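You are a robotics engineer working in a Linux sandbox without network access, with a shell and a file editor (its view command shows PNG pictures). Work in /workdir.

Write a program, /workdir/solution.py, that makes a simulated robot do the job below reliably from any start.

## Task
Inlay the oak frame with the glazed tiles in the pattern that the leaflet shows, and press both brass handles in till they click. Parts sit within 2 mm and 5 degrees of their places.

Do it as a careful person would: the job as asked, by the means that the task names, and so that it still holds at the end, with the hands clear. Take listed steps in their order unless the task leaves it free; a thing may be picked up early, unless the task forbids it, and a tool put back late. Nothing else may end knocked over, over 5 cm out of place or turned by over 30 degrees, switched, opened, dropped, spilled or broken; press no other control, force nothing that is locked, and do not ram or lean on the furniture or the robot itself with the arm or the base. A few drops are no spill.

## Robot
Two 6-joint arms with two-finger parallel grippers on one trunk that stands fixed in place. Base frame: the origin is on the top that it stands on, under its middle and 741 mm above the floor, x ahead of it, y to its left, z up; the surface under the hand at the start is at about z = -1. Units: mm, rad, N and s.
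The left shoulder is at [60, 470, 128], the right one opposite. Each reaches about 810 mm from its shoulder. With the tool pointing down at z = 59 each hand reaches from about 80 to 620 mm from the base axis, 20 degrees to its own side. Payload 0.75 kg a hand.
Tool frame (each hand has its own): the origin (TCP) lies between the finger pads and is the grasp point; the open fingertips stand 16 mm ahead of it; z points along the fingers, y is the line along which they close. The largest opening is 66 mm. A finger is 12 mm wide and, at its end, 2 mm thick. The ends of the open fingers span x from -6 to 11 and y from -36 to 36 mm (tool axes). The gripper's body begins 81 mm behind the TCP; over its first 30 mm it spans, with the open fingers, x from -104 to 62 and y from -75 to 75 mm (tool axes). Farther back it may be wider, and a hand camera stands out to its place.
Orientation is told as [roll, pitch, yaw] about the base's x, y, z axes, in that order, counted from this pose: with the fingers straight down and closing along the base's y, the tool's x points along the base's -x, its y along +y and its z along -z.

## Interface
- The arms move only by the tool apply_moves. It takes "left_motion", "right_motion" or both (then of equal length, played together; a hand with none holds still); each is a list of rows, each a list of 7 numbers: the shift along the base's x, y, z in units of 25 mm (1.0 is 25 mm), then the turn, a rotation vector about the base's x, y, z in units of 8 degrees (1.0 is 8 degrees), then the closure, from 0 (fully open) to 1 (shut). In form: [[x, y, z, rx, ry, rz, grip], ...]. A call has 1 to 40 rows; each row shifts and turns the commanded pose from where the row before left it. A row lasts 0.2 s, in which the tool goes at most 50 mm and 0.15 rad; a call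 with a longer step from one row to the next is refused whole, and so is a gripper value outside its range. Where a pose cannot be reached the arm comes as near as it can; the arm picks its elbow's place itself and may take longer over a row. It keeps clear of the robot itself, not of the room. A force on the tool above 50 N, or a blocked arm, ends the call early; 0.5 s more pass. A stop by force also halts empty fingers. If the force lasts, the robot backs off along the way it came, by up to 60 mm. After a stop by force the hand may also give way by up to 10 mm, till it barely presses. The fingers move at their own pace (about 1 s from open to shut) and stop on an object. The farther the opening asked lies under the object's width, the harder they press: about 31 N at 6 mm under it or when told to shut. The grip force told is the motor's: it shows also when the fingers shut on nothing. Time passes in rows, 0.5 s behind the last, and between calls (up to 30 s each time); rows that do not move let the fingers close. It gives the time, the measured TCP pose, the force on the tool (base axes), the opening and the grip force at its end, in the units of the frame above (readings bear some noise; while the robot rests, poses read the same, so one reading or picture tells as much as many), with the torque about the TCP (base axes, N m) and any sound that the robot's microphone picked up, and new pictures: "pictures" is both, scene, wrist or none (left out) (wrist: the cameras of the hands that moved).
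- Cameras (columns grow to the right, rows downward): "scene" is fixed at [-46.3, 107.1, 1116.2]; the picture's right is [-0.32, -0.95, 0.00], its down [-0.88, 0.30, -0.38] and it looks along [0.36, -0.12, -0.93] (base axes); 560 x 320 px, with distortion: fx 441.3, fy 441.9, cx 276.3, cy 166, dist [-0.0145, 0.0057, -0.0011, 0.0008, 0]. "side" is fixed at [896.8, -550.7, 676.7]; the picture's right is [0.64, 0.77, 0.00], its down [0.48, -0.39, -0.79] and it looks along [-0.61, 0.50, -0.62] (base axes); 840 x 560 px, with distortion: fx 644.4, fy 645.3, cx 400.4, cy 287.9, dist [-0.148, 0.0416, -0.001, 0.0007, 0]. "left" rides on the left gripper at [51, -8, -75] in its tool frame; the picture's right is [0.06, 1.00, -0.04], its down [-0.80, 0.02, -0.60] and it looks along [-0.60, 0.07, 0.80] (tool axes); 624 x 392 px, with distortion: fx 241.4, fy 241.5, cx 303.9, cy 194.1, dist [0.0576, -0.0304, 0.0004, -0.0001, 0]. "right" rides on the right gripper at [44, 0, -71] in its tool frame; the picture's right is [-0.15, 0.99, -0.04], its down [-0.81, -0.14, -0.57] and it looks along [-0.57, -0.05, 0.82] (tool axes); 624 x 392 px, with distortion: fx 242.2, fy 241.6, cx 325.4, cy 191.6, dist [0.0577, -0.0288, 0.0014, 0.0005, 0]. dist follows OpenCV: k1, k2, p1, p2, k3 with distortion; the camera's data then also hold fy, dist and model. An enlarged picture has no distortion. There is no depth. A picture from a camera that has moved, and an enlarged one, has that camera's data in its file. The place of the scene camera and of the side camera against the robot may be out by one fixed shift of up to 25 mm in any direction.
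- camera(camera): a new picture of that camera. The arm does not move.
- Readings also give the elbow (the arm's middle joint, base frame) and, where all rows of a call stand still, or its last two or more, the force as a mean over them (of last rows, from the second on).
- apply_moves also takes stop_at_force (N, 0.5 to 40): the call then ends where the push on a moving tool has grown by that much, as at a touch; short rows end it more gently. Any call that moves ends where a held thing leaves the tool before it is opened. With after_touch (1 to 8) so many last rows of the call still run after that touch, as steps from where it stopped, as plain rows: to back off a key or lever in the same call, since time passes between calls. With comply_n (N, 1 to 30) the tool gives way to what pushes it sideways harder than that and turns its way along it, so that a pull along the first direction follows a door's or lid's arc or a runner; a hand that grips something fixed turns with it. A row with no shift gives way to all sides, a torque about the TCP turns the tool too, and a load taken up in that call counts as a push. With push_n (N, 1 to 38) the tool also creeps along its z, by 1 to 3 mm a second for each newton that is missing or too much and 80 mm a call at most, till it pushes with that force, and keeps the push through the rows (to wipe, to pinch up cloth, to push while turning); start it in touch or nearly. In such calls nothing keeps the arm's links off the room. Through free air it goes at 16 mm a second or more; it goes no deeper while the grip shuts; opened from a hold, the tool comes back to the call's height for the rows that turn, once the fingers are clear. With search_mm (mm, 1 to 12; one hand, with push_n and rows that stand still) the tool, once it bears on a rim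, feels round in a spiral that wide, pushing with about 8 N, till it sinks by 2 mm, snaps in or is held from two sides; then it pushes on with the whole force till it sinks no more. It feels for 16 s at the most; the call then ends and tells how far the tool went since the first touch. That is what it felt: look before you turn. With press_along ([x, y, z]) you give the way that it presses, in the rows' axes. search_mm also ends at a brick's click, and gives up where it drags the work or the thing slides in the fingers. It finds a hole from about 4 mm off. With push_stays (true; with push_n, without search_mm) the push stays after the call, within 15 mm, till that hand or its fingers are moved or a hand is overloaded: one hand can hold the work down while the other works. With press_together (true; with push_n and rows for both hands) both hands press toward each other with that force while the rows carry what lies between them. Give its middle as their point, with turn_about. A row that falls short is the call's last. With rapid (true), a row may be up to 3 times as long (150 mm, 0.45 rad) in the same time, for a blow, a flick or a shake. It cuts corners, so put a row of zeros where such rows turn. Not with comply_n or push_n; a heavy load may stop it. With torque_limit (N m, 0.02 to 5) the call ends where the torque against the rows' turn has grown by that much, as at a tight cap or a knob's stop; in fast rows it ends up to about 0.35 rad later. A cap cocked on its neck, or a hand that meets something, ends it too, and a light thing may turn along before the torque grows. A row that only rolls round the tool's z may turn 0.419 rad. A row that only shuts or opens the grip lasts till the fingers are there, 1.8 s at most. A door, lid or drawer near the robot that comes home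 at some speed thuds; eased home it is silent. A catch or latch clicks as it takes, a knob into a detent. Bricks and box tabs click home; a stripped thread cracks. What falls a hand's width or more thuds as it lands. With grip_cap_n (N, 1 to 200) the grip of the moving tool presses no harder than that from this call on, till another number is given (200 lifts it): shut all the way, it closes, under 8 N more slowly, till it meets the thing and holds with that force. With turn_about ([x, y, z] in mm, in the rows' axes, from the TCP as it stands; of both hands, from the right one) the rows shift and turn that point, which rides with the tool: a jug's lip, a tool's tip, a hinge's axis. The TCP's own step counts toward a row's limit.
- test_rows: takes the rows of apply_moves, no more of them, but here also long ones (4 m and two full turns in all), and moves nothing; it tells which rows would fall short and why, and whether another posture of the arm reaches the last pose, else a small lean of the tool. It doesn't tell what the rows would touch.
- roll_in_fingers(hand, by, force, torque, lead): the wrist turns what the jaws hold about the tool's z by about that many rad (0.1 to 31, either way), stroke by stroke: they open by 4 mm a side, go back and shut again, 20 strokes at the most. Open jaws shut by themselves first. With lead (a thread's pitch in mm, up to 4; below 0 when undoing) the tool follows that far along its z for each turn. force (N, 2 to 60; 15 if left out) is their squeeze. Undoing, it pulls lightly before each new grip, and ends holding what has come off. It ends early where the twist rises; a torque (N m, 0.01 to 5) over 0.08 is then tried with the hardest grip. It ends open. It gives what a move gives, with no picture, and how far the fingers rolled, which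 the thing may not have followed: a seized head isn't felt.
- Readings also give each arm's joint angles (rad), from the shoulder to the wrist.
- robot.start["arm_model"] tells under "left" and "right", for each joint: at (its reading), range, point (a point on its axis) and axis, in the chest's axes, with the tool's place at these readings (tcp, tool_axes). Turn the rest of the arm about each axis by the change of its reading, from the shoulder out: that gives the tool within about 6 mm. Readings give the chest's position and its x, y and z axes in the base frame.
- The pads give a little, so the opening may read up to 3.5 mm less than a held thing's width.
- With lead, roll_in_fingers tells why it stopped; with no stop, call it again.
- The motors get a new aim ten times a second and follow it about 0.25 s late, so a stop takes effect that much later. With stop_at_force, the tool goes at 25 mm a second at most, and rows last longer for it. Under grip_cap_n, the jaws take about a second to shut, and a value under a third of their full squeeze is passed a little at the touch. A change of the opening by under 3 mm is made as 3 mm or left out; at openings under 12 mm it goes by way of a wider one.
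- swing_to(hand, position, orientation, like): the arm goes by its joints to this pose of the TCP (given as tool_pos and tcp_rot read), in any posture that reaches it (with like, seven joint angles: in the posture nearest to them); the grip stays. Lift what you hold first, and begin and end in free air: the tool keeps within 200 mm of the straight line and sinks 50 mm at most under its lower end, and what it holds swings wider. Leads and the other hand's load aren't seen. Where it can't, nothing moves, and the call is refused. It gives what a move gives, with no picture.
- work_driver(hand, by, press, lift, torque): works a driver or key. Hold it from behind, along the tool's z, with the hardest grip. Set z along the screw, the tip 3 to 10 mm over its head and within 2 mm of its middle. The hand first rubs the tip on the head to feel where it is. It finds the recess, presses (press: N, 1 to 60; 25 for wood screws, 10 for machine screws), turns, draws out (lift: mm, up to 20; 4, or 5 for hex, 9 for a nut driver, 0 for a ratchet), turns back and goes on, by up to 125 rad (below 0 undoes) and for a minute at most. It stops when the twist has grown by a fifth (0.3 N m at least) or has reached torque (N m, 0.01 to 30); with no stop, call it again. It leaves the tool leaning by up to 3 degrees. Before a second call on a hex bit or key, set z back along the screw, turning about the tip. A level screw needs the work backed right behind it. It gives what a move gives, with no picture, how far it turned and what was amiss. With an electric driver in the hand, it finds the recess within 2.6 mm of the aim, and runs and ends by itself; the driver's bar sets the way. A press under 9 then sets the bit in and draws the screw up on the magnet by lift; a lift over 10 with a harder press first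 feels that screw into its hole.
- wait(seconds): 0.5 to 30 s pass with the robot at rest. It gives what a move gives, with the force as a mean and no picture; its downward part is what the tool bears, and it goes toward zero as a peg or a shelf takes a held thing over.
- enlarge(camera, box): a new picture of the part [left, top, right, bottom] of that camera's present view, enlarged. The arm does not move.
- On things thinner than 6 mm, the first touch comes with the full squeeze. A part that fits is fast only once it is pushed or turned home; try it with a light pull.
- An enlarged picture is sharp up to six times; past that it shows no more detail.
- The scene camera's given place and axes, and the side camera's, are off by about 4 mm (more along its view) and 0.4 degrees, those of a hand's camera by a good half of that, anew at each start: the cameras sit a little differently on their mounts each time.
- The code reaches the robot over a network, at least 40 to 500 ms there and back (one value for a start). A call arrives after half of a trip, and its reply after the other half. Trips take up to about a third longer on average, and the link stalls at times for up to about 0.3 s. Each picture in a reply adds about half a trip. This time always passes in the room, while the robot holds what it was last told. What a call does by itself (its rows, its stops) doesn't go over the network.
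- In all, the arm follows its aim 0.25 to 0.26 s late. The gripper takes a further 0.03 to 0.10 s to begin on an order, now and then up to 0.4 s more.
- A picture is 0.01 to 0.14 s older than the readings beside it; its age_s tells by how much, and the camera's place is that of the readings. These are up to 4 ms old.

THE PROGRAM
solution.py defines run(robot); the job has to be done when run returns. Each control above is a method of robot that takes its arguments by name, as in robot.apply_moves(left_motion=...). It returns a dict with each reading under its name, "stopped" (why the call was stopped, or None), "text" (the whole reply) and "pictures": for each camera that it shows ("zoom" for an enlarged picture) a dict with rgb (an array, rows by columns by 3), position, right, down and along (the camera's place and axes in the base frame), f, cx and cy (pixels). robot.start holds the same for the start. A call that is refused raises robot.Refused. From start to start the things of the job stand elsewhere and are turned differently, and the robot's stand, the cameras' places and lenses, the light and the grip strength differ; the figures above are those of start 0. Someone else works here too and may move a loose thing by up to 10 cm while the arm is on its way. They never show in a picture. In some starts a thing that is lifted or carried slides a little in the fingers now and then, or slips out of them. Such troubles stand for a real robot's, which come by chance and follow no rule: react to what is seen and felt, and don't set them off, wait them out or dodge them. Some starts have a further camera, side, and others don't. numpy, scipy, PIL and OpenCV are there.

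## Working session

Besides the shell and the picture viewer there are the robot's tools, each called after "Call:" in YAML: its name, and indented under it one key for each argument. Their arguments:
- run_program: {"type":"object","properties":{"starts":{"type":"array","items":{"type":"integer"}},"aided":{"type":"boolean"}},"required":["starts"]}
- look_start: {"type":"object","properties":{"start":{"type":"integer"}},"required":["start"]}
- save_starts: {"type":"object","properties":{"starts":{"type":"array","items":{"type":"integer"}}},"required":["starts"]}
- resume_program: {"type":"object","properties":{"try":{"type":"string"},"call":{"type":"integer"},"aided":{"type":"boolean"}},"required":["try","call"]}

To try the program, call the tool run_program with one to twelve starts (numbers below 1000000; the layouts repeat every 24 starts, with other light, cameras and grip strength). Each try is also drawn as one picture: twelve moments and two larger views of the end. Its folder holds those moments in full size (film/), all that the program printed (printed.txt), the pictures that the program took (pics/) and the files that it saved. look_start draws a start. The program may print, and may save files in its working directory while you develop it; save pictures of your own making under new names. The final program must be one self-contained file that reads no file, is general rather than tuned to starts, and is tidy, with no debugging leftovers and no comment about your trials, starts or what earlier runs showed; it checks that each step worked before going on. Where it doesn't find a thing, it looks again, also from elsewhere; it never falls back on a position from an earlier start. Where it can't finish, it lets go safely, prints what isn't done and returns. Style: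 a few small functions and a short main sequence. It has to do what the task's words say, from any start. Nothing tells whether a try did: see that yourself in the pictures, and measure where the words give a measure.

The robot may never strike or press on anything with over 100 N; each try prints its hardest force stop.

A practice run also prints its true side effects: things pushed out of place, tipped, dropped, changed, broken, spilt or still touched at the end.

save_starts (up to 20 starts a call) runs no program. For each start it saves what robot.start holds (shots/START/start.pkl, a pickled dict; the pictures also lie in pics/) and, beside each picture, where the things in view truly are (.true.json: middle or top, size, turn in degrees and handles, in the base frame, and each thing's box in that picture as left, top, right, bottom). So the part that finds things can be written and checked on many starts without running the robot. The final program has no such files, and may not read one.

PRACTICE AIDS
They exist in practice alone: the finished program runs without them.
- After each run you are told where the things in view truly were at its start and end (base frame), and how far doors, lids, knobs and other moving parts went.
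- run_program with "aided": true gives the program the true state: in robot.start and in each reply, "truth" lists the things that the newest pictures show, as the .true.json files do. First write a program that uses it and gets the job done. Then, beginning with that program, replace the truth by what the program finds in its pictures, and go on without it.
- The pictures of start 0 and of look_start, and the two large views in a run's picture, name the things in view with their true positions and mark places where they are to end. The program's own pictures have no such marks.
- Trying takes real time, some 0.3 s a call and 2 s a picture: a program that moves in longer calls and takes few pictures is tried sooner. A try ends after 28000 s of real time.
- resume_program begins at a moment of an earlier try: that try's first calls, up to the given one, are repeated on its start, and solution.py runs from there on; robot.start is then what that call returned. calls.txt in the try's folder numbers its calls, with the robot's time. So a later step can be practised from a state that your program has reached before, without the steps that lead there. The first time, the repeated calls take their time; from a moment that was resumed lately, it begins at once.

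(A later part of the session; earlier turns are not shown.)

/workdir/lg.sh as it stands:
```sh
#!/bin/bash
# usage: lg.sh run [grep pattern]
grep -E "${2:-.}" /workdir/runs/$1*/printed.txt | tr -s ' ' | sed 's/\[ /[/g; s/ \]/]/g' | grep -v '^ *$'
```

```bash
cd /workdir && cat src/20_vision.py src/40_calib.py
```

```text
# ---------------------------------------------------------------- fitting shapes to pictures

WAYS = 12       # edge directions told apart in the rough search


def camera_pose(picture):
    axes = np.array([picture["right"], picture["down"], picture["along"]]).T
    return pose(picture["position"], Rotation.from_matrix(axes).as_rotvec())


def toned(colours):
    """The colours weighted so that hue counts more than shade."""
    return colours - 0.45 * colours.mean(-1, keepdims=True)


def gradients(tones):
    """The products xx, yy and xy of a picture's slopes."""
    dx, dy = (cv2.Sobel(tones, cv2.CV_32F, *order) / 8 for order in ((1, 0), (0, 1)))
    return np.array([(dx * dx).sum(2), (dy * dy).sum(2), (dx * dy).sum(2)])


class View:
    """An undistorted picture, where it was taken from, and which pixels are of use."""

    def __init__(self, picture, camera):
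        self.rgb, self.camera = picture["rgb"], camera
        self.f, self.centre = picture["f"], np.array([picture["cx"], picture["cy"]]) - 0.5
        self.size = np.array(self.rgb.shape[1::-1])
        self.values = cv2.GaussianBlur(self.rgb.astype(np.float32), (0, 0), 0.8) + 20
        self.tones = toned(np.log(self.values))
        self.clear = np.zeros(self.rgb.shape[:2], np.uint8)
        self.clear[3:-3, 3:-3] = 1
        self.blockers = []              # things that may stand in front of what is fitted
        self.known = []                 # things that a search is to pass over

    def pixels(self, points):
        local = carry(inv(self.camera), points)
        return self.centre + self.f * local[..., :2] / np.maximum(local[..., 2:], 1)

    def ground(self, pixels, height):
        """Where the pixels' rays meet the level plane at this height."""
        flat = (np.atleast_2d(pixels) - self.centre) / self.f
        rays = np.c_[flat, np.ones(len(flat))] @ self.camera[:3, :3].T
        eye = self.camera[:3, 3]
        return eye + rays * (height - eye[2]) / np.minimum(rays[:, 2:], -1e-3)

    def crop(self, point, radius):
        """The part of the view round a point."""
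        pixels = self.pixels(point + radius * grid((-1, 1), (-1, 1), [0]) @ self.camera[:3, :3].T)
        left, top = np.clip(pixels.min(0), 0, self.size - 20).astype(int)
        right, bottom = np.clip(pixels.max(0), (left + 20, top + 20), self.size).astype(int)
        cx, cy = self.centre + 0.5 - (left, top)
        part = View({"rgb": self.rgb[top:bottom, left:right], "f": self.f, "cx": cx, "cy": cy}, self.camera)
        part.clear &= self.clear[top:bottom, left:right]
        part.known = self.known
        return part

    def cover(self, points):
        """Mask of the points' convex hull."""
        hull = cv2.convexHull(np.clip(self.pixels(points), -9999, 9999).round().astype(np.int32))
        return cv2.fillConvexPoly(np.zeros_like(self.clear), hull, 1)

    def hide(self, points):
        self.clear = self.clear & ~cv2.dilate(self.cover(points), np.ones((5, 5)))

    def unknown(self):
        """Mask of the clear pixels that no known thing accounts for."""
        covers = [self.cover(carry(thing.place, piece)) for thing in self.known for piece in thing.shape.pieces]
        return self.clear & ~cv2.dilate(np.max([0 * self.clear] + covers, axis=0), np.ones((7, 7)))

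    def shows(self, pixels):
        columns, rows = np.clip(pixels, 0, self.size - 1).astype(int).T
        return self.clear[rows, columns] > 0

    def tones_at(self, points):
        columns, rows = np.clip(self.pixels(points), 0, self.size - 1).astype(int).T
        return self.tones[rows, columns]

    def change(self, other, points):
        """How much the tone at each point differs from that in the other view."""
        return norm(self.tones_at(points) - other.tones_at(points), axis=1)

    def tint(self, points):
        """The colour where these points have least glare, as logs of red over green and green over blue."""
        tints = sorted([np.zeros(2), *-np.diff(self.tones_at(points))[self.shows(self.pixels(points))]], key=norm)
        return np.median(tints[len(tints) * 2 // 3:], axis=0)

    def outline(self, shape, place):
        """The shape's edges in this view: points, pixels, normals, and pixels of a second edge close by."""
        edges = shape.edges(carry(inv(place), self.camera[:3, 3]))
        points = carry(place, edges[:, :3])
        pixels = self.pixels(points)
        along = unit(self.pixels(points + 0.1 * edges[:, 3:6] @ place[:3, :3].T) - pixels)
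        seconds = self.pixels(points + np.outer(edges[:, 6:].sum(1), place[:3, 2]))
        seen = self.shows(pixels)
        for thing in self.blockers:
            back = inv(thing.place)
            seen &= ~thing.shape.hides(carry(back, points), carry(back, self.camera[:3, 3])) & (thing.distance(points) > 2.9)
        return points[seen], pixels[seen], along[seen, ::-1] * (1, -1), seconds[seen]

    def slopes(self, pixels, normals, steps):
        """How fast the picture's tones and its plain values change at these steps along each normal."""
        profile = 0
        for aside in range(-2, 3):
            starts = pixels + aside * normals[:, ::-1] * (1, -1)
            spots = (starts[:, None] + steps[:, None] * normals[:, None]).astype(np.float32)
            profile = profile + cv2.remap(self.values, spots, None, cv2.INTER_LINEAR, borderMode=cv2.BORDER_REPLICATE)
        return [norm(tones[:, 2:] - tones[:, :-2], axis=2) for tones in map(toned, (np.log(profile), profile))]

    def edge_offsets(self, pixels, normals, seconds, reach):
        """How far along each normal the picture has an edge, and how strong that is."""
        steps = np.arange(-np.ceil(reach) - 1, np.ceil(reach) + 1.1, 0.5)
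        strength, slope = self.slopes(pixels, normals, steps)
        second = cv2.dilate(self.slopes(seconds, normals, steps)[0], np.ones((1, 7)))[:, 1:-1]
        before, here, after = slope[:, :-2], slope[:, 1:-1], slope[:, 2:]
        places = steps[2:-2] + 0.25 * (before - after) / np.minimum(before - 2 * here + after, -1e-6)
        peaks = strength[:, 1:-1] * (here >= before) * (here > after)
        best = np.arange(len(peaks)), (peaks * second * np.exp(-4 * (steps[2:-2] / reach) ** 2)).argmax(1)
        return places[best].clip(-2 * reach, 2 * reach), peaks[best]

    def edge_maps(self, shrink):
        """For each edge direction, how near such an edge is, in the picture shrunk so much."""
        tones = cv2.resize(self.tones, None, fx=1 / shrink, fy=1 / shrink, interpolation=cv2.INTER_AREA)
        hidden = cv2.resize(self.unknown().astype(np.float32), tones.shape[1::-1], interpolation=cv2.INTER_AREA) < 0.99
        xx, yy, xy = gradients(tones)
        maps = []
        for angle in np.arange(WAYS) * np.pi / WAYS:
            across = abs(xx * np.cos(angle) ** 2 + yy * np.sin(angle) ** 2 + xy * np.sin(2 * angle))
            strength = np.sqrt(across) - 2 * np.sqrt(abs(xx + yy - across)) - 0.005
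            strength = np.tanh(np.maximum(strength, 0) / 0.06).astype(np.float32)
            maps.append(np.where(hidden, 0.2, cv2.GaussianBlur(strength * ~hidden, (0, 0), 1.0)))
        return np.array(maps)


def fit(views, shape, place, reach=3.0, spread=(10.0, 10 * DEG), prior=None):
    """Pull the shape's edges onto the pictures' edges, starting within `reach` mm.

    `spread` tells how far the pose may be from the prior, in shift and turn or for each of
    the six ways. Gives the pose and the share of the edges found, in the direction where it is least.
    """
    prior = place if prior is None else prior
    hold = np.diag(np.repeat(spread, 6 // len(spread)) ** -2.0)
    for narrowing in (0, 0.2, 0.4, 0.6, 0.8, 1, 1):
        rows = [np.zeros((0, 11))]
        for view in views:
            points, pixels, normals, seconds = view.outline(shape, place)
            if len(points):
                depth = carry(inv(view.camera), points)[:, 2:]
                pull = np.c_[view.f * normals, -(normals * (pixels - view.centre)).sum(1)]
                pull = pull / depth @ view.camera[:3, :3].T
                wide, narrow = np.maximum(2, np.array([reach, 1.1]) * view.f / np.median(depth))
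                span = wide * (narrow / wide) ** narrowing
                offsets, strengths = view.edge_offsets(pixels, normals, seconds, span)
                trust = np.minimum(1, strengths / max(0.04, 0.2 * np.quantile(strengths, 0.75))) ** 2
                rows.append(np.c_[np.c_[pull, np.cross(points - place[:3, 3], pull), offsets] / narrow,
                                  trust, np.full(len(trust), span / narrow), normals])
        rows = np.vstack(rows)
        if len(rows) < 12:
            return place, 0.0
        slopes, (offsets, trust, spans), normals, change = rows[:, :6], rows[:, 6:9].T, rows[:, 9:], np.zeros(6)
        back = hold @ between(place, prior)
        for scales in np.outer(np.geomspace(1, 0.25, 7), spans):
            weighted = slopes.T * trust / (1 + ((offsets - slopes @ change) / scales) ** 2) / (2 * scales) ** 2
            change = np.linalg.solve(weighted @ slopes + hold, weighted @ offsets + back)
        place = moved(place, change)
    found = normals.T * trust * (abs(offsets - slopes @ change) < 0.5) @ normals
    return place, np.linalg.eigvals(found @ inv(normals.T @ normals + 0.5 * np.eye(2))).real.min()


def search(view, shape, guesses, radius, grain=1.5, count=4):
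    """Slide each guessed pose sideways by up to `radius` mm; gives the best few."""
    if not guesses:
        return []
    depth = carry(inv(view.camera), guesses[0][:3, 3])[2]
    shrink = max(1.0, grain * view.f / depth)
    span = int(radius * view.f / depth / shrink) + 1
    maps = np.pad(view.edge_maps(shrink), ((0, 0), (span, span + 1), (span, span + 1)), constant_values=0.2)
    windows = np.lib.stride_tricks.sliding_window_view(maps, (2 * span + 1,) * 2, axis=(1, 2))
    results = []
    for guess in guesses:
        _, pixels, normals, _ = view.outline(shape, guess)
        if len(pixels) >= 12:
            ways = np.round(heading(normals.T) * WAYS / np.pi).astype(int) % WAYS
            columns, rows = ((pixels + 0.5) / shrink).astype(int).T
            thin = slice(None, None, 1 + len(ways) // 150)
            scores = windows[ways[thin], rows[thin], columns[thin]].mean(0)
            row, column = np.unravel_index(scores.argmax(), scores.shape)
            results.append((scores.max(), guess, np.array([column - span, row - span]) * shrink))
    return [pose(view.ground(view.pixels(guess[:3, 3]) + slide, guess[2, 3])[0] - guess[:3, 3]) @ guess
            for _, guess, slide in sorted(results, key=lambda result: -result[0])[:count]]


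def best_fit(views, shape, guesses, **options):
    fits = [fit(views, shape, guess, **options) for guess in guesses]
    return max(fits, key=lambda result: result[1], default=(None, 0.0))


def track(views, shape, place, spread):
    """Fit a part that should be near this place; gives its pose and whether it has plainly shifted."""
    near, found = fit(views, shape, place, 3, spread)
    free, better = fit(views, shape, place, 6, (5, 10 * DEG))
    if max(found, better) < 0.7 and shape is HANDLE:
        guesses = [place @ pose(spot, turn) @ pose(-spot)
                   for spot, turn in product(grid((-35, 35), [0], [14]), 10 * DEG * np.array([X, -X, Z, -Z]))]
        free, better = best_fit(views, shape, [place] + guesses, reach=6, spread=(5, 10 * DEG))
    print('      track', round(found, 2), round(better, 2), d6(near, free)) #DEV
    if max(found, better) < 0.4:
        raise Trouble(f"the {shape.name} was lost from sight")
    return (free, True) if better > found + (0.04 if shape is HANDLE else 0.2) else (near, False)


class Camera:
    """One of the robot's cameras; all its pictures are taken enlarged, so without distortion."""

    def __init__(self, robot, name):
        self.robot, self.name = robot, name
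        self.whole = robot.camera(camera=name)["pictures"][name]

    def enlarge(self, middle, half):
        box = np.r_[middle - half, middle + half].round().tolist()
        return self.robot.enlarge(camera=self.name, box=box)["pictures"]["zoom"]

    def look(self, camera, points=None, margin=0.0):
        """A view from the pose `camera` that takes in the points, or else all there is."""
        whole = View(self.whole, camera)
        middle, half = whole.size / 2, whole.size / 2
        if points is not None:
            around = np.reshape(points, (-1, 1, 3)) + margin * np.vstack([np.eye(3), -np.eye(3)])
            pixels = np.clip(whole.pixels(around.reshape(-1, 3)), 0, whole.size)
            half = half * np.clip((np.ptp(pixels, axis=0) / whole.size).max(), 1 / 6, 1)
            middle = np.clip((pixels.min(0) + pixels.max(0)) / 2, half, whole.size - half)
        return View(self.enlarge(middle, half), camera)

    def scan(self, camera, parts):
        """One large view, put together from parts x parts enlarged pictures."""
        size = np.array(self.whole["rgb"].shape[1::-1])
        rough, half = self.enlarge(size / 2, size / 2), 0.53 * size / parts
        whole = {key: parts * rough[key] for key in ("f", "cx", "cy")}
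        whole["rgb"] = cv2.resize(rough["rgb"], None, fx=parts, fy=parts)
        for middle in grid(*np.linspace(half, size - half, parts).T):
            piece = self.enlarge(middle, half)
            scale = whole["f"] / piece["f"]
            shift = [whole[key] - 0.5 - scale * (piece[key] - 0.5) for key in ("cx", "cy")]
            piece = cv2.cvtColor(piece["rgb"], cv2.COLOR_RGB2RGBA)
            piece = cv2.warpAffine(piece, np.c_[scale * np.eye(2), shift], whole["rgb"].shape[1::-1])
            inside = piece[..., 3] == 255
            gain = np.median((whole["rgb"][inside] + 1.0) / (piece[inside, :3] + 1.0), axis=0)
            whole["rgb"][inside] = np.minimum(gain * piece[inside, :3], 255)
        return View(whole, camera)
# ---------------------------------------------------------------- calibration on the frame

def find_frame(scene):
    """The frame's pose as the scene camera sees it from its given place."""
    middle = np.array([330.0, 0, 20])
    view = scene.look(camera_pose(scene.whole), middle + grid((-190, 190), (-290, 290), [0]))
    guesses = [pose(middle + rise * Z, yaw * DEG * Z) for yaw in range(60, 121, 2) for rise in (-20, 20)]
    place, found = best_fit([view], FRAME, search(view, FRAME, guesses, 150, 2), reach=10, spread=(50, DEG))
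    if found < 0.5:
        raise Trouble("the frame was not found")
    view = scene.look(view.camera, carry(place, FRAME.corners), 10)
    return fit([view], FRAME, place, 4, (30, 30, 30, 0.2 * DEG, 0.2 * DEG, DEG),
               pose(place[:3, 3], heading(place[:, 0]) * Z))[0]


def sight_frame(view, frame):
    """The frame's pose in the camera's own axes, where the camera may be some degrees out."""
    maps = view.edge_maps(2)
    turns = Rotation.from_rotvec(grid(np.arange(-9, 9.1, 0.6), np.arange(-9, 9.1, 0.6), np.arange(-9, 9.1, 1.5)) * DEG)
    guesses = []
    for shift in 14 * np.vstack([0 * Z, np.eye(3), -np.eye(3)]):
        points, _, normals, _ = view.outline(FRAME, pose(shift) @ frame)
        thin = slice(None, None, 1 + len(points) // 150)
        ways = np.round(heading(normals[thin].T) * WAYS / np.pi).astype(int) % WAYS
        local = carry(inv(view.camera), points[thin]) @ turns.inv().as_matrix()
        pixels = (view.centre + view.f * local[..., :2] / local[..., 2:]) / 2
        pixels = np.clip(pixels, 0, view.size // 2 - 1).astype(int)
        best = turns[maps[ways, pixels[..., 1], pixels[..., 0]].sum(1).argmax()]
        guesses.append(view.camera @ turned(best.as_rotvec()) @ inv(view.camera) @ pose(shift) @ frame)
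    place, found = best_fit([view], FRAME, guesses, reach=7, spread=(50, 20 * DEG))
    return inv(view.camera) @ place if found > 0.5 else None


def adjust(arms, mounts, sightings, frame):
    """Fit joint zeros, camera mounts and the frame's pose to the sightings; gives that pose."""
    spread = np.r_[np.tile(np.r_[np.array([1, 1, 1, 3, 3, 3]) * DEG, [2.5] * 3, [0.3 * DEG] * 3], 2), 20, 20, 20, DEG]

    def errors(values):
        for arm, mount, own in zip(arms, mounts, (values * spread)[:24].reshape(2, 12)):
            arm.zero, arm.mount = own[:6], moved(mount, own[6:])
        place = moved(frame, np.insert((values * spread)[24:], 3, (0, 0)))
        misses = [between(arm.pose_at(joints) @ arm.mount @ seen, place) / np.repeat([0.4, 0.15 * DEG], 3)
                  for arm, joints, seen in sightings]
        return np.concatenate([values, *misses])

    values = least_squares(errors, np.zeros(len(spread)), loss="soft_l1", f_scale=2, max_nfev=25).x
    print('   rms',errors(values)[28:].reshape(-1,6).std(0).round(2),(values*spread)[24:].round(2)) #DEV
    errors(values)
    return moved(frame, np.insert((values * spread)[24:], 3, (0, 0)))


def calibrate(arms, frame):
    """Let both hands view the frame in several postures, to learn where they truly are."""
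    mounts, sightings = [arm.mount for arm in arms], []
    rough = frame = pose(frame[:3, 3], heading(frame[:, 0]) * Z)
    for arm in arms:
        # distance, offset to the arm's side, then yaw, pitch and roll in degrees
        for distance, aside, yaw, pitch, roll in [
                (170, 50, 70, -10, 0), (130, 40, 0, 0, 0), (110, 50, -40, 10, 20), (120, 40, 20, 0, 35),
                (110, 30, 90, -30, 0), (70, 60, 100, 5, 0), (110, 60, 130, 0, -25), (70, 70, 180, 0, 0)]:
            target = frame[:3, 3] + arm.side * aside * Y
            tool = pose(target, -arm.side * yaw * DEG * Z) @ turned(np.array([-arm.side * roll, pitch, 0]) * DEG)
            tool = tool @ DOWN @ pose(-distance * Z)
            if arm.reaches(tool):
                arm.travel(tool, 0)
                seen = sight_frame(arm.look(), frame)
                print(arm.name,distance,yaw,seen is not None,between(arm.pose,tool).round(2)) #DEV
                if seen is not None:
                    sightings.append((arm, arm.joints, seen))
                    frame = adjust(arms, mounts, sightings, rough)
        arm.park()
        if sum(sighting[0] is arm for sighting in sightings) < 4:
            raise Trouble(f"the {arm.name} hand does not see the frame")
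    return frame
```

```bash
cd /workdir && cat src/50_bench.py src/70_job.py
```

```text
# ---------------------------------------------------------------- what lies where

class Thing:
    """A body at a place; for a part also what is known of its colour."""

    def __init__(self, shape, place):
        self.shape, self.place = shape, place
        self.tint, self.seen_close, self.score = np.zeros(2), False, 1.0

    @property
    def middle(self):
        return carry(self.place, self.shape.middle)

    @property
    def corners(self):
        return carry(self.place, self.shape.corners)

    @property
    def core(self):
        return carry(self.place, self.shape.core)

    @property
    def rim(self):
        return carry(self.place, self.shape.edges(1000 * self.place[2, :3])[:, :3])

    @property
    def colour(self):
        red, yellow = self.tint
        if self.shape is HANDLE:
            return "brass"
        if self.shape is SMALL or (self.shape is SQUARE and red - yellow / 2 > 0.25):
            return "red"
        if self.shape is SQUARE and red < -0.12:
            return "teal"
        return "yellow" if yellow > 0.55 else "white"

    def distance(self, points):
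        return self.shape.distance(carry(inv(self.place), points))

    def misfit(self, goal):
        """How far its corners are from where they would be at the goal: sideways and in height."""
        gaps = self.corners - carry(self.nearest(goal), self.shape.corners)
        return norm(gaps[:, :2], axis=1).max(), abs(gaps[:, 2]).max()

    def nearest(self, goal):
        """Of the poses that come to the same as the goal, the one that is least turned from its own."""
        return max((goal @ twin for twin in self.shape.twins), key=lambda place: place[:3, 0] @ self.place[:3, 0])

    def note_colour(self, view):
        """Glare only ever pales a glaze, so the strongest tint seen is kept."""
        self.tint = max(self.tint, view.tint(self.core), key=norm)


ROBOT = Thing(TRUNK, np.eye(4))


class Slot:
    """A part's place in the frame."""

    def __init__(self, colour, shape, place):
        self.colour, self.shape, self.place, self.filled = colour, shape, place, False

    def __str__(self):
        return f"{self.colour} {self.shape.name} at {self.place[:2, 3].round()}"


def clearance(things, points, most=30.0):
    """How far each point is from the nearest of the things, up to `most`."""
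    flat = np.reshape(points, (-1, 3))
    result, low, high = np.full(len(flat), most), flat.min(0) - most, flat.max(0) + most
    for thing in things:
        corners = thing.corners
        if (corners.max(0) > low).all() and (corners.min(0) < high).all():
            near = flat[:, 2] < corners[:, 2].max() + most
            result[near] = np.minimum(result[near], thing.distance(flat[near]))
    return result.reshape(np.shape(points)[:-1])


def resting(shape, attitude, spot):
    """The shape in this attitude with its middle over the spot and its lowest point at its level."""
    offset = np.append(carry(attitude, shape.middle)[:2], (shape.corners @ attitude[2, :3]).min())
    return pose(spot - offset) @ attitude


def gleam(view, points):
    """The share of the points that look more yellow than what is round them, as a brass tube does."""
    yellow = [view.tones_at(points + shift) @ (-0.5, 1.5, -1) for shift in [0 * Z, *ring(0 * Z, 9)[:, :3]]]
    return np.mean(yellow[0] > np.quantile(yellow, 0.6, axis=0) + 0.1)


def recognise(view, shapes, spots, radius):
    """Unknown things of these shapes within `radius` of a spot, the best seen first."""
    things = []
    for rare in (0, 1):
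        for shape in shapes:
            guesses = [resting(shape, yawed(yaw) @ attitude, spot) for spot in spots for attitude in shape.attitudes[rare]
                       for yaw in range(0, 360 // (len(shape.twins) if attitude[2, 2] == 1 else 1), 6 + 3 * rare)]
            for guess, tilt in product(search(view, shape, guesses, radius), (DEG / 4, 20 * DEG)[rare:]):
                place, found = fit([view], shape, guess, 4, (10, 10, 4, tilt, tilt, 10 * DEG))
                print('      ', getattr(shape, 'name', 'strip'), rare, round(found, 2)) if VERBOSE>1 else 0 #DEV
                thing = Thing(shape, place)
                thing.note_colour(view)
                hidden = 1 - view.shows(view.pixels(thing.rim)).mean()
                thing.score = found - 0.03 * (rare + (tilt > DEG)) - ((place - guess)[2, 3] / 30) ** 2 - hidden ** 2
                thing.score += 0.4 * gleam(view, thing.core) if shape is HANDLE else 0
                if thing.score > 0.55 and clearance(view.known, thing.core).min() > -0.5:
                    things.append(thing)
        if any(thing.score > 0.85 + 0.3 * (thing.shape is HANDLE) for thing in things):
            break
    return sorted(things, key=lambda thing: -thing.score)


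class Bench:
    """The frame, the loose parts and all that the hands have to keep clear of."""

    def __init__(self, frame, view):
        guesses = [raised(frame, -BOARD) @ yawed(yaw) for yaw in np.arange(-8, 8.1, 0.5)]
        mat, found = best_fit([view], MAT, search(view, MAT, guesses, 120, 2.5), reach=8,
                              spread=(20, 20, 0.01, 1e-4, 1e-4, DEG))
        guesses = [mat @ pose((0, -175, MAT.bottom)) @ yawed(yaw) @ turned(60 * DEG * X) for yaw in range(170, 191)]
        leaflet, shown = best_fit([view], LEAFLET, search(view, LEAFLET, guesses, 100, 2.5), reach=10,
                                  spread=(20, 20, 0.1, DEG, DEG, 3 * DEG))
        if min(found, shown) < 0.35:
            raise Trouble("the mat or the leaflet was not found")
        self.frame, self.mat = Thing(FRAME, frame), Thing(MAT, mat)
        self.strips = [Thing(STRIP, fit([view], STRIP, mat @ pose((x, -110, 0)), 6, (5, 5, 0.01, 1e-4, 1e-4, DEG))[0])
                       for x in (-75, 75)]
        self.furniture = [Thing(EASEL, leaflet), ROBOT]
        self.slots = [Slot(colour, shape, place) for colour, shape, places in STEPS for place in places]
        self.loose, self.doubtful = [], []
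        self.failed = []                        # things that could not be taken as they were seen
        self.bare = self.latest = view          # the scene camera's first and last view

    def place(self, slot):
        return self.frame.place @ slot.place

    def is_wood(self, thing):
        """Whether the scene camera sees only the bare frame or a strip where the thing would be."""
        core, view = thing.core, self.latest
        wood = (abs(carry(inv(self.frame.place), core)[:, :2]) < OUTER).all(1) & (view.change(self.bare, core) < 0.18)
        for strip in self.strips:
            tone = np.median(view.tones_at(strip.core), axis=0)
            wood |= (strip.distance(core) < 20) & (norm(view.tones_at(core) - tone, axis=1) < 0.18)
        return wood.mean() > 0.5

    def slot_at(self, thing):
        """The slot of its shape that the thing lies in, or nearly so."""
        return next((slot for slot in self.slots if slot.shape is thing.shape and thing.misfit(self.place(slot))[0] < 9), None)

    def laid(self):
        return [Thing(slot.shape, self.place(slot)) for slot in self.slots if slot.filled]

    def ground(self):
        return [Thing(TABLE, self.mat.place), self.mat, self.frame] + self.strips + self.laid()

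    def obstacles(self, but=None):
        return self.ground() + self.furniture + [thing for thing in self.loose if thing is not but]

    def under(self, point):
        """The spot on the table, mat or frame under the point."""
        column = grid(point[:1], point[1:2], self.mat.place[2, 3] + np.arange(30, -13, -0.5))
        return column[np.argmax(clearance(self.ground(), column) < 0.25)]

    def around(self, part):
        """The things that may hide some of the part."""
        return [thing for thing in [self.frame] + self.laid() + self.loose
                if thing is not part and thing.distance(part.middle) < 60]

    def put_right(self, thing, view):
        """Level the thing on even ground, and shift it along the line of sight till it rests on the ground."""
        if self.slot_at(thing):
            return
        up = max((thing.place @ inv(thing.shape.attitudes[0][0] @ twin) for twin in thing.shape.twins), key=lambda at: at[2, 2])
        tilt, rough = np.cross(up[:3, 2], Z), np.ptp([self.under(point)[2] for point in thing.core[3::4]])
        if norm(tilt) < (3.5 if rough > 1 or thing.shape is HANDLE else 12) * DEG:
            thing.place = pose(thing.middle, tilt) @ pose(-thing.middle) @ thing.place
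        shifts = np.outer(np.linspace(-0.04, 0.04, 201), (view.camera - thing.place)[:3, 3])
        shifts += np.outer(np.linspace(-5, 5, 201), unit(shifts[-1]))
        upright = thing.shape is HANDLE and thing.place[2, 2] > 0.95         # its pins may be in a strip's holes
        ground = [body for body in self.ground() if not (upright and body in self.strips)]
        leeway = ring(0 * Z, 2, 6)[:, None, None, :3]
        free = clearance(ground, thing.corners + shifts[:, None] + leeway).min(2).max(0) > 0.05
        thing.place = pose(min(shifts[1:][free[1:] & ~free[:-1]], key=norm, default=0 * Z)) @ thing.place

    def missing(self):
        """The shapes of which fewer lie about than are still needed."""
        needed = [slot.shape for slot in self.slots if not slot.filled]
        return {shape for shape in needed if sum(thing.shape is shape for thing in self.loose) < needed.count(shape)}

    def leads(self, view):
        """Spots where the view shows corners that nothing known accounts for, the plainest first."""
        level = self.mat.place[2, 3]
        reach = (abs(view.ground(np.indices(view.size).T.reshape(-1, 2), level)[:, :2] - (330, 0)) < (330, 660)).all(1)
        known = [carry(self.furniture[0].place, LEAFLET.corners), *TRUNK.pieces]
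        known += [carry(thing.place, [end + z * Z for end in side[:2] for z in (thing.shape.bottom, thing.shape.top)])
                  for thing in [self.mat] + self.strips for side in thing.shape.sides]
        known = np.max([0.7 * view.cover(self.frame.corners), *map(view.cover, known)], axis=0)
        slopes = gradients(cv2.GaussianBlur(view.rgb.astype(np.float32), (0, 0), 1.3))
        slopes *= reach.reshape(known.shape) * (1 - cv2.dilate(known, np.ones((11, 11)))) / (slopes[0] + slopes[1] + 60)
        window = int(35 * view.f / (view.camera[2, 3] - level))
        while True:
            unknown = cv2.erode(view.unknown(), np.ones((9, 9)))
            xx, yy, xy = (cv2.blur(part * unknown, (window, window)) for part in slopes)
            pixel = cv2.minMaxLoc(xx + yy - np.hypot(xx - yy, 2 * xy))[3]
            print('   strength', (xx + yy - np.hypot(xx - yy, 2 * xy)).max()) if VERBOSE else 0 #DEV
            slopes *= cv2.circle(np.ones_like(unknown), pixel, window // 2, 0, -1)
            yield self.under(view.ground(pixel, level + THICK / 2)[0])

    def renew(self, view):
        """See where the frame now is, and forget the loose things where the scene has changed."""
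        guesses = [self.frame.place @ yawed(yaw) for yaw in range(-30, 31, 2)]
        place, found = best_fit([view], FRAME, [self.frame.place] + search(view, FRAME, guesses, 110, 2),
                                reach=6, spread=(10, 10, 0.01, 1e-4, 1e-4, 2 * DEG))
        print('  renew', round(found, 2), d6(self.frame.place, place)) #DEV
        if found > 0.3 and self.frame.misfit(place)[0] > 0.7:
            self.bare.camera = place @ inv(self.frame.place) @ self.bare.camera
            self.frame.place = place
        self.loose = [thing for thing in self.loose if view.change(self.latest, thing.rim).mean() < 0.08]
        self.latest, self.doubtful = view, []

    def survey(self, view):
        """Follow up the leads in the view till all parts are found."""
        view.known = self.loose + self.laid()
        holders = [carry(strip.place, x * X) for strip, x in product(self.strips, (-25, 25))]
        for spot in chain(holders, islice(self.leads(view), 18 + len(self.slots) - len(view.known))):
            if not self.missing():
                break
            print('   lead', spot.round()) if VERBOSE else 0 #DEV
            things = recognise(view.crop(spot, 110), (SQUARE, LARGE, SMALL, HANDLE), [spot], 40)
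            things = [thing for thing in things if not self.is_wood(thing) and self.furniture[0].distance(thing.middle) > 0]
            for thing, failed in product(things, self.failed):
                thing.score -= 0.12 * (thing.shape is failed.shape and norm(thing.middle - failed.middle) < 12)
            things.sort(key=lambda thing: -thing.score)
            if things and things[0].score > 0.78 and things[0].shape in self.missing():
                self.put_right(things[0], view)
                self.loose.append(things[0])
                view.known.append(things[0])
                print('      ', getattr(things[0].shape, 'name', 'strip'), p6(things[0].place), round(things[0].score, 2), things[0].tint) if VERBOSE else 0 #DEV
            else:
                self.doubtful += {thing.shape: thing for thing in reversed(things)}.values()
# ---------------------------------------------------------------- the robot at the bench

class Worker:
    """Both arms and the scene camera at the bench."""

    def __init__(self, robot):
        self.arms, self.scene = [Arm(robot, "left"), Arm(robot, "right")], Camera(robot, "scene")
        self.stand_clear()
        seen = find_frame(self.scene)
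        frame = calibrate(self.arms, seen)
        self.scene_pose = frame @ inv(seen) @ camera_pose(self.scene.whole)
        view = self.scene.scan(self.scene_pose, 4)
        keep('cal', frame=frame, seen=seen, arms={a.name: (a.zero, a.mount) for a in self.arms}); print('frame', p6(frame)) #DEV
        self.bench = Bench(frame, view)

    def other(self, arm):
        return self.arms[arm is self.arms[0]]

    def stand_clear(self):
        for arm in self.arms:
            arm.anchor()
            arm.park()
            arm.grip(OPEN)

    def go(self, arm, goal, load=()):
        """Travel to the goal as low as the way is clear; `load` holds points of a carried part."""
        opening = max(arm.width, arm.opening)
        arm.anchor()
        for height, gap in ((62, 8), (80, 8), (100, 6), (130, 3), (170, 0), (220, -5)):
            height += self.bench.mat.place[2, 3]
            path = arm.route(goal, height)
            tools = np.array([arm.pose_at(joints) for ends in zip([arm.joints, *path], path) for joints in np.linspace(*ends, 3)])
            tools = tools[tools[:, 2, 3] > height - 2]
            gaps = room(self.bench.obstacles(), tools, [*fingers(opening), *BODY, *load])
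            if gaps.min() > gap and allowed(arm, tools, opening).all():
                return arm.follow(path)
        raise Trouble(f"the {arm.name} hand has no clear way")

    def watch(self, arm, point):
        """Bring the hand's camera to look at the point from the arm's own side."""
        arm.opening = OPEN
        self.go(arm, pose(point + (0, 215 * arm.side, 155)) @ yawed(-90 * arm.side) @ turned(-45 * DEG * Y) @ DOWN)

    def reach(self, arm, goal, opening):
        """Send the empty hand to the goal, once the other one is out of its way."""
        other, arm.opening = self.other(arm), opening
        if other.side * other.pose[1, 3] < 400 or other.pose[2, 3] < 150:
            self.watch(other, np.array([320, 200 * other.side, 20]))
        self.go(arm, goal)

    def take_stock(self):
        """Find the loose parts anew: with the scene camera, and with the hands' cameras if some are missing."""
        self.stand_clear()
        view = self.scene.scan(self.scene_pose, 4)
        self.bench.renew(view)
        self.bench.survey(view)
        keep('scan', view, frame=self.bench.frame.place, filled=[s.filled for s in self.bench.slots]); print('  missing', [getattr(s, 'name', 'strip') for s in self.bench.missing()]) #DEV
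        for (x, y, z, pitch), arm in product([(440, 130, 140, 0), (400, 370, 220, 0.45), (230, 150, 200, 0.2)], self.arms):
            if self.bench.missing():
                self.reach(arm, pose((x, y * arm.side, z), pitch * Y) @ DOWN, OPEN)
                view = arm.masked(arm.camera.scan(arm.pose @ arm.mount, 2))
                self.bench.survey(view)
                keep('hscan', view); print('  missing', [getattr(s, 'name', 'strip') for s in self.bench.missing()]) #DEV
        keep('stock', loose=[(getattr(t.shape, 'name', 'strip'), t.place, t.tint, t.score) for t in self.bench.loose]) #DEV

    def correction(self, view, blockers):
        """The change of the view's camera pose that makes it agree with the frame."""
        frame, view.blockers = self.bench.frame.place, self.bench.laid() + blockers
        place, found = fit([view], FRAME, frame, 4, (1.0, 0.2 * DEG))
        keep('wide', view, nominal=frame, frame=place, filled=[s.filled for s in self.bench.slots]); self.note = getattr(self, 'note', '').split('|')[-1] + '|F%.2f %s' % (found, d6(frame, place)[:3]) #DEV
        if found < 0.3:
            raise Trouble("the frame is not where it was")
        return frame @ inv(place)

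    def frame_views(self, arm, part):
        """Close views of the part from the hand over it and from the other one, put right by the frame."""
        watcher = self.other(arm)
        own = self.correction(arm.look(), [part])
        other = self.correction(arm.masked(watcher.look(self.bench.frame.corners, 15), BODY), [part])
        views = [hand.look(part.corners, 12) for hand in (arm, watcher)]
        views[1].camera = inv(own) @ other @ views[1].camera
        arm.masked(views[1], BODY)
        for view in views:
            view.camera, view.blockers = own @ view.camera, self.bench.around(part)
            keep('close', view, part=part.place, shape=part.shape.name) #DEV
        return views

    def touch(self, spots, opening):
        """Set the fingertips down on one of the spots; gives the arm."""
        arm, tool = easiest(self.arms, self.bench.obstacles(), spots, opening)
        self.reach(arm, raised(tool, 9), opening)
        arm.settle(raised(tool, 4), 0.9, 10)
        arm.move(raised(tool, -1), 3)
        return arm

    def press(self, handle):
        """Press the handle down with two fingertips on its bar, harder and harder till it clicks."""
        arm = self.touch([pose(carry(handle.place, BAR * Z) + TUBE * Z, (heading(handle.place[:, 0]) + np.pi / 2) * Z)], 36)
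        start, rest, give = arm.pose, arm.aim, arm.yielding(-Z)
        for force in range(6, 50, 4):
            if not arm.snapped and arm.force[2] < 42 and norm(between(start, arm.pose)[:3]) < 6:
                arm.send(arm.paced(np.linspace(arm.aim, rest + force * give, 3)))
                print('   press', force, arm.force, d6(start, arm.pose), arm.width, arm.snapped) #DEV
        arm.send(arm.paced(np.linspace(arm.aim, rest, 4)))
        arm.move(raised(start, 25))

    def slide(self, part, shift):
        """Slide the part along by so much, with the fingertips on top of it."""
        tops = sorted(part.core[::2] + 5 * Z, key=lambda top: norm(top - part.middle))
        arm = self.touch([pose(top) @ yawed(yaw) for top in tops for yaw in range(0, 180, 30)], 0)
        start, give = arm.pose, arm.yielding(-3 * Z)
        print('  slide', shift, p6(start @ DOWN), arm.force) #DEV
        arm.follow([joints + give for joints in arm.straight(start, pose(shift) @ start, 1 + norm(shift) / 25)])
        print('  slid', d6(start, arm.pose), arm.force) #DEV
        arm.move(arm.pose @ pose(-30 * Z))

    def seat(self, part, slot):
        """Help a part at its slot to go right home, and see whether it has."""
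        goal, handle = self.bench.place(slot), part.shape is HANDLE
        for attempt in range(4):
            arm = min(self.arms, key=lambda arm: norm(arm.pose[:3, 3] - goal[:3, 3]))
            if abs(self.other(arm).pose[1, 3] - goal[1, 3]) > 240:
                self.watch(self.other(arm), goal[:3, 3])
            part.place, _ = track(self.frame_views(arm, part), part.shape, part.place, (2, 2, 1, DEG, DEG, 2 * DEG))
            aside, height = part.misfit(goal)
            keep('measure', place=part.place); print('  SEAT', slot, round(aside, 2), round(height, 2), d6(part.nearest(goal), part.place), self.note) #DEV
            if handle:
                slot.filled = height < (3 if any(arm.snapped for arm in self.arms) else 1 if attempt else 0)
            else:
                slot.filled = aside < 1.9 and height < 1.5
            if slot.filled or attempt == 3 or (handle and max(aside, height) > 6):
                break
            if handle:
                self.press(part)
            else:
                self.slide(part, 4 * unit(((goal - part.place)[:3, 3] + 10 * part.place[:3, 2]) * (1, 1, 0)))
            part.place = part.nearest(goal)
        if slot.filled:
            self.bench.loose.remove(part)
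            self.forget_sounds()

    def forget_sounds(self):
        for arm in self.arms:
            arm.snapped = False

    def check(self):
        """Look the frame over from both sides; a slot whose part is no longer home counts as empty."""
        bench, views = self.bench, []
        self.stand_clear()
        for arm in self.arms:
            self.watch(arm, bench.frame.middle)
            views.append(arm.look(bench.frame.corners, 15))
            views[-1].camera = self.correction(views[-1], []) @ views[-1].camera
        for slot, part in zip([slot for slot in bench.slots if slot.filled], bench.laid()):
            slot.filled = False
            for view in views:
                view.blockers = bench.around(part)
            part.place, found = fit(views, part.shape, part.place, 3, (2, 3 * DEG))
            slot.filled = found > 0.4 and max(part.misfit(bench.place(slot))) < 2.3
            print('  CHECK', slot, round(found, 2), np.round(part.misfit(bench.place(slot)), 1), d6(bench.place(slot), part.place)) #DEV
```

```bash
cd /workdir && cat src/80_errand.py; ./lg.sh 020_start77 | cut -c1-200 | tail -12;  ./lg.sh 020_start91 | cut -c1-200 | tail -12
```

```text
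# ---------------------------------------------------------------- moving one part

class Errand:
    """One part's move from where it lies to one of the slots, or to a stop on the way."""

    def __init__(self, worker, part, slots, failures):
        self.worker, self.bench, self.part, self.shape = worker, worker.bench, part, part.shape
        self.slots, self.failures = slots, failures
        self.arm = self.plan = self.origin = None
        self.held = None                # the part's pose in the tool frame while it is gripped

    def inspect(self):
        """Find the part again from close by."""
        part, view = self.part, self.arm.look([self.part.middle], 70)
        view.known = [thing for thing in self.bench.loose if thing is not part and thing.shape is part.shape]
        guesses = [found.place for found in recognise(view, [self.shape], [self.bench.under(part.middle)], 28)[:3]]
        prior = part.place #DEV
        view.blockers = self.bench.around(part)
        place, found = best_fit([view], self.shape, [part.place] + guesses, reach=4)
        keep('inspect', view, shape=self.shape.name, place=place, prior=prior, found=found); free = part.nearest(place) #DEV
        if found < 0.55:
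            raise Trouble(f"a {self.shape.name} is not where it was seen")
        part.place, part.tint, part.seen_close = part.nearest(place), part.tint * (1 if part.seen_close else 0.6), True
        part.note_colour(view)
        self.bench.put_right(part, view)
        print('  inspect', self.arm.name[0], round(found, 2), p6(part.place), d6(part.place, free), view.tint(part.core)) #DEV

    def look_over(self):
        """Take a first close look with the hand that gets there best."""
        yaws = 50 * self.failures + np.arange(0, 180, 90 if self.failures else 20)
        spots = [pose(self.part.middle + height * Z) @ yawed(yaw) for height, yaw in product((62, 80, 105), yaws)]
        self.arm, tool = easiest(self.worker.arms, self.bench.obstacles(), spots, OPEN)
        self.worker.reach(self.arm, tool, OPEN)
        self.inspect()

    def draw_out(self):
        """Slide a part that can't be gripped where it lies into the open."""
        shift = way_out(self.bench, self.part)
        self.worker.slide(self.part, shift)
        self.part.place = pose(shift) @ self.part.place
        self.look_over()

    def approach(self):
        """Plan the move and bring the hand over the part, till the plan stands the look from there."""
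        for leeway in range(1, 7):
            self.plan = plan = plan_move(self.worker.arms, self.bench, self.part, self.slots, self.failures)
            if plan is None:
                self.draw_out()
                continue
            over = self.part.place @ plan.grasp @ pose(-45 * Z)
            if plan.arm is self.arm and abs(self.arm.path([over])[0] - self.arm.joints).max() < 0.4:
                return
            self.arm, planned = plan.arm, self.part.place
            self.worker.reach(self.arm, over, plan.width + 10)
            self.inspect()
            if max(self.part.misfit(planned)) < leeway:
                return
        raise Trouble(f"no grasp of the {self.shape.name} was found")

    def look_again(self, spread):
        view = self.arm.look(self.part.corners, 10)
        view.blockers = self.bench.around(self.part)
        prior = self.part.place; keep('again', view, shape=self.shape.name, place=prior) #DEV
        self.part.place, _ = track([view], self.shape, self.part.place, spread)
        self.part.note_colour(view)
        KEEP[-1].update(place=self.part.place, prior=prior); print('  again', d6(inv(self.arm.pose) @ prior, inv(self.arm.pose) @ self.part.place)) #DEV

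    def pick(self):
        """Grip the part and lift it."""
        arm, plan, part = self.arm, self.plan, self.part
        arm.opening = plan.width + 10
        arm.move(part.place @ plan.grasp @ pose(-17 * Z), 14)
        self.look_again((1.5, 1.5, 0.3, *self.shape.play[3:]))
        tool = part.place @ plan.grasp
        arm.settle(tool @ pose(-13 * Z), 1.3, 5)
        arm.move(tool @ pose(-0.7 * Z), 4)
        arm.settle(tool, 0.7, 6)
        held, miss = inv(arm.pose) @ part.place, (inv(tool) @ arm.pose)[:3, 3]
        if norm(miss) < 3:
            arm.grip(max(0, plan.width - 9))
        print('  gripped', miss, arm.width, plan.width, arm.force) #DEV
        if not -4 < arm.width - plan.width < 2.5:
            self.let_go(10)
            raise Trouble(f"the {self.shape.name} was not gripped well")
        twist = between(inv(plan.grasp), held)
        self.held = moved(held, np.r_[0, plan.aside - (held @ plan.grasp)[1, 3], 0, -twist[3], 0, -twist[5]])
        self.origin = arm.pose
        self.bench.loose.remove(part)
        arm.move(raised(arm.pose, 25))
        self.worker.forget_sounds()
        part.place = arm.pose @ self.held
        self.look_again(self.shape.play)
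        self.held = inv(arm.pose) @ part.place

    def bring(self, goal):
        self.worker.go(self.arm, goal @ inv(self.held), [carry(self.held, self.shape.corners)])

    def let_go(self, gap=6):
        self.held = None
        self.arm.grip(min(OPEN, self.plan.width + gap))
        self.arm.move(self.arm.pose @ pose(-28 * Z))

    def give_up(self):
        """Forget the part; if it is still in the hand, set it down where it was taken, or failing that right below."""
        arm = self.arm
        self.bench.loose = [thing for thing in self.bench.loose if thing is not self.part]
        self.bench.failed += [self.part] * (self.origin is None)
        if self.held is not None:
            arm.anchor()
        if self.held is not None and arm.width > self.plan.width - 5:
            lowest = min(carry(arm.pose @ self.held, self.shape.corners), key=lambda corner: corner[2])
            spot, self.origin = self.origin, pose(self.bench.under(lowest) - lowest) @ arm.pose
            arm.move(raised(arm.pose, 15))
            self.bring(raised(spot, 8) @ self.held)
            arm.settle(raised(spot, 2), 1.2, 3)
            self.let_go()

    def measure(self, held):
        """See where the held part is against the frame; gives its pose from the tool, as the arm reckons that."""
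        arm, part = self.arm, self.part
        part.place = arm.pose @ held
        views = self.worker.frame_views(arm, part)
        tool = views[0].camera @ inv(arm.mount)
        part.place, shifted = track(views, self.shape, tool @ self.held, self.shape.play)
        keep('measure', place=part.place); print('   measure', d6(self.plan.goal, part.place), 'held', d6(self.held, inv(tool) @ part.place), self.worker.note) #DEV
        if shifted:
            self.held = inv(tool) @ part.place
        part.note_colour(views[0])
        if part.colour != self.plan.slot.colour:
            raise Trouble(f"the {self.shape.name} is not {self.plan.slot.colour} after all")
        return inv(arm.pose) @ part.place

    def steer(self, goal, held, within, tries):
        tool = goal @ inv(held)
        if room(self.bench.obstacles(), tool, BODY) < 0:
            raise Trouble(f"the {self.shape.name} has turned too far in the fingers")
        self.arm.settle(tool, within, tries, carry(held, self.shape.corners))

    def align(self, goal, within, held):
        """Bring the held part to the goal by sight."""
        for _ in range(8):
            self.steer(goal, held, 0.7 * within, 12)
            held = self.measure(held)
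            if np.less(self.part.misfit(goal), (within, within + 1)).all():
                return held
            within += 0.07
        raise Trouble(f"the {self.shape.name} could not be lined up")

    def lowest(self, held):
        """How far over the goal the part has to be let go for the opening fingers to touch nothing."""
        heights = np.arange(2.5, 14, 0.5)
        tools = np.array([raised(self.plan.goal, height) @ inv(held) for height in heights])
        return heights[np.minimum(room(self.bench.obstacles(), tools, fingers(self.plan.width + 6)), 1.2).argmax()]

    def insert(self):
        """Line the part up over its slot, lower it in and let it go."""
        arm, part, handle = self.arm, self.part, self.shape is HANDLE
        goal = self.plan.goal @ pose({LARGE: 0.5, SMALL: -0.5}.get(self.shape, 0) * Y)     # a little away from the rim
        self.bring(raised(goal, THICK + 6))
        self.worker.watch(self.worker.other(arm), goal[:3, 3])
        held = self.align(raised(goal, THICK + 4), 1.5, self.held)
        for _ in range(5):
            arm.move(raised(goal, RIM + 2.5) @ inv(held), 3)
            held = self.align(raised(goal, RIM + 2.5), 0.8, held)
            low = raised(goal, 2.5 if handle else max(4.5, self.lowest(held)))
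            arm.move(low @ inv(held), 2)
            self.steer(low, held, *((1.5, 2) if handle else (0.7, 6)))
            held = self.measure(held) if handle else held
            part.place = arm.pose @ held
            print('   lowered', np.round(part.misfit(low), 2), d6(goal, part.place), arm.force) #DEV
            if np.less(part.misfit(low), (3, 1.9) if handle else (0.95, 2)).all():
                self.let_go(14 if handle else 6)
                part.place = low if handle else self.plan.goal
                return
        raise Trouble(f"the {self.shape.name} did not go in")

    def set_down(self):
        """Leave the part at its stop; a tile that is tipped up is swept over onto its underside."""
        arm, goal = self.arm, raised(self.plan.goal, self.lowest(self.held))
        self.bring(raised(goal, 7))
        arm.settle(goal @ inv(self.held), 0.8, 8)
        if self.plan.width == THICK:
            arm.grip(THICK + 8)
            arm.move(pose(8 * Z - 35 * unit(goal[:3, 2] * (1, 1, 0))) @ arm.pose, 5)
        self.let_go(10)
        self.part.place = self.plan.goal

    def do(self):
        self.look_over()
        slot = self.bench.slot_at(self.part)
        if self.part.colour != self.slots[0].colour:
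            return
        if slot in self.slots:
            self.worker.seat(self.part, slot)
            if slot.filled:
                return
        self.approach()
        self.pick()
        slot = self.plan.slot
        (self.insert if slot else self.set_down)()
        self.bench.loose.append(self.part)
        if slot:
            self.worker.seat(self.part, slot)
            if not slot.filled:
                raise Trouble(f"the {slot} did not go home")


def choose(bench, slot, failures):
    """The loose part to try next for this kind of slot."""
    parts = [part for part in bench.loose if part.shape is slot.shape and part.colour == slot.colour]
    parts = parts or [part for part in bench.loose if part.shape is slot.shape and not part.seen_close]
    if parts:
        parts.sort(key=lambda part: (part.colour != "white", not part.seen_close, bench.frame.distance(part.middle)))
        return parts[failures // 3 % len(parts)]
    parts = [part for part in bench.doubtful if part.shape is slot.shape and clearance(bench.loose, part.core).min() > -0.5]
    if not parts:
        raise Trouble(f"no {slot.colour} {slot.shape.name} was found")
    part = sorted(parts, key=lambda part: -part.score)[failures % min(3, len(parts))]
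    bench.doubtful.remove(part)
    bench.loose.append(part)
    return part


def persist(robot, step):
    """Do the step, at the third attempt if need be."""
    for _ in range(2):
        try:
            return step()
        except (Trouble, robot.Refused) as trouble:
            print("Trying again:", trouble)
            print('TROUBLE', trouble, [f.name for f in traceback.extract_tb(trouble.__traceback__)][1:]) #DEV
    return step()


def fill(robot, worker, colour, shape):
    """Fill the slots of one step of the leaflet; after any trouble, tidy up and look afresh."""
    bench, failures = worker.bench, 0
    for _ in range(40):
        slots, errand = [slot for slot in bench.slots if (slot.colour, slot.shape, slot.filled) == (colour, shape, False)], None
        if not slots or failures > 7:
            return
        try:
            errand = Errand(worker, choose(bench, slots[0], failures), slots, failures)
            print('NEXT', slots[0].colour, slots[0].shape.name, p6(errand.part.place), errand.part.tint) #DEV
            errand.do()
            failures *= not any(slot.filled for slot in slots)
        except (Trouble, robot.Refused) as trouble:
            print("Trying again:", trouble)
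            print('TROUBLE', str(trouble)[:100], [f.name for f in traceback.extract_tb(trouble.__traceback__)][2:]) #DEV
            failures += 1
            TROUBLES.append(1); assert len(TROUBLES) < MAXT #DEV
            if errand:
                persist(robot, errand.give_up)
            if not errand or failures % 3 == 0:
                bench.loose = []
            persist(robot, worker.take_stock)


def do_steps(robot, worker, steps):
    """Do these steps of the leaflet, and again what a last look finds undone."""
    shapes = [shape for _, shape, _ in steps]
    for _ in range(3):
        persist(robot, worker.take_stock)
        for colour, shape, _ in steps:
            fill(robot, worker, colour, shape)
        persist(robot, worker.check)
        if all(slot.filled for slot in worker.bench.slots if slot.shape in shapes):
            return


def run(robot):
    worker = None
    try:
        worker = persist(robot, lambda: Worker(robot))
        STEPS[:FIRST] = [] #DEV
        do_steps(robot, worker, STEPS[:-1])
        do_steps(robot, worker, STEPS)
        persist(robot, worker.stand_clear)
    except (Trouble, robot.Refused) as trouble:
        print("Stopped:", trouble)
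    undone = [str(slot) for slot in worker.bench.slots if not slot.filled] if worker else ["the whole job"]
    print("Not done: " + ", ".join(undone) if undone else "All tiles are laid and both handles are in.")
    keep('end', worker.scene.look(worker.scene_pose, worker.bench.frame.corners, 20), frame=worker.bench.frame.place) #DEV
FIRST, MAXT, TROUBLES = 0, 14, [] #DEV
[188] frame [319.4 13.7 21.7 0. 0. 93.5]
[188] Stopped: the mat or the leaflet was not found
[188] Not done: the whole job
[188] Traceback (most recent call last):
 File "solution.py", line 1651, in run
 try: _run(Recorder(robot))
 ~~~~^^^^^^^^^^^^^^^^^
 File "solution.py", line 1621, in run
 keep('end', worker.scene.look(worker.scene_pose, worker.bench.frame.corners, 20), frame=worker.bench.frame.place) #DEV
 ^^^^^^^^^^^^
AttributeError: 'NoneType' object has no attribute 'scene'
[188] real 283 cpu 52
[188] frame [314.7 16.7 13.4 0. 0. 86.8]
[188] Stopped: the mat or the leaflet was not found
[188] Not done: the whole job
[188] Traceback (most recent call last):
 File "solution.py", line 1651, in run
 try: _run(Recorder(robot))
 ~~~~^^^^^^^^^^^^^^^^^
 File "solution.py", line 1621, in run
 keep('end', worker.scene.look(worker.scene_pose, worker.bench.frame.corners, 20), frame=worker.bench.frame.place) #DEV
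 ^^^^^^^^^^^^
AttributeError: 'NoneType' object has no attribute 'scene'
[188] real 289 cpu 54
```

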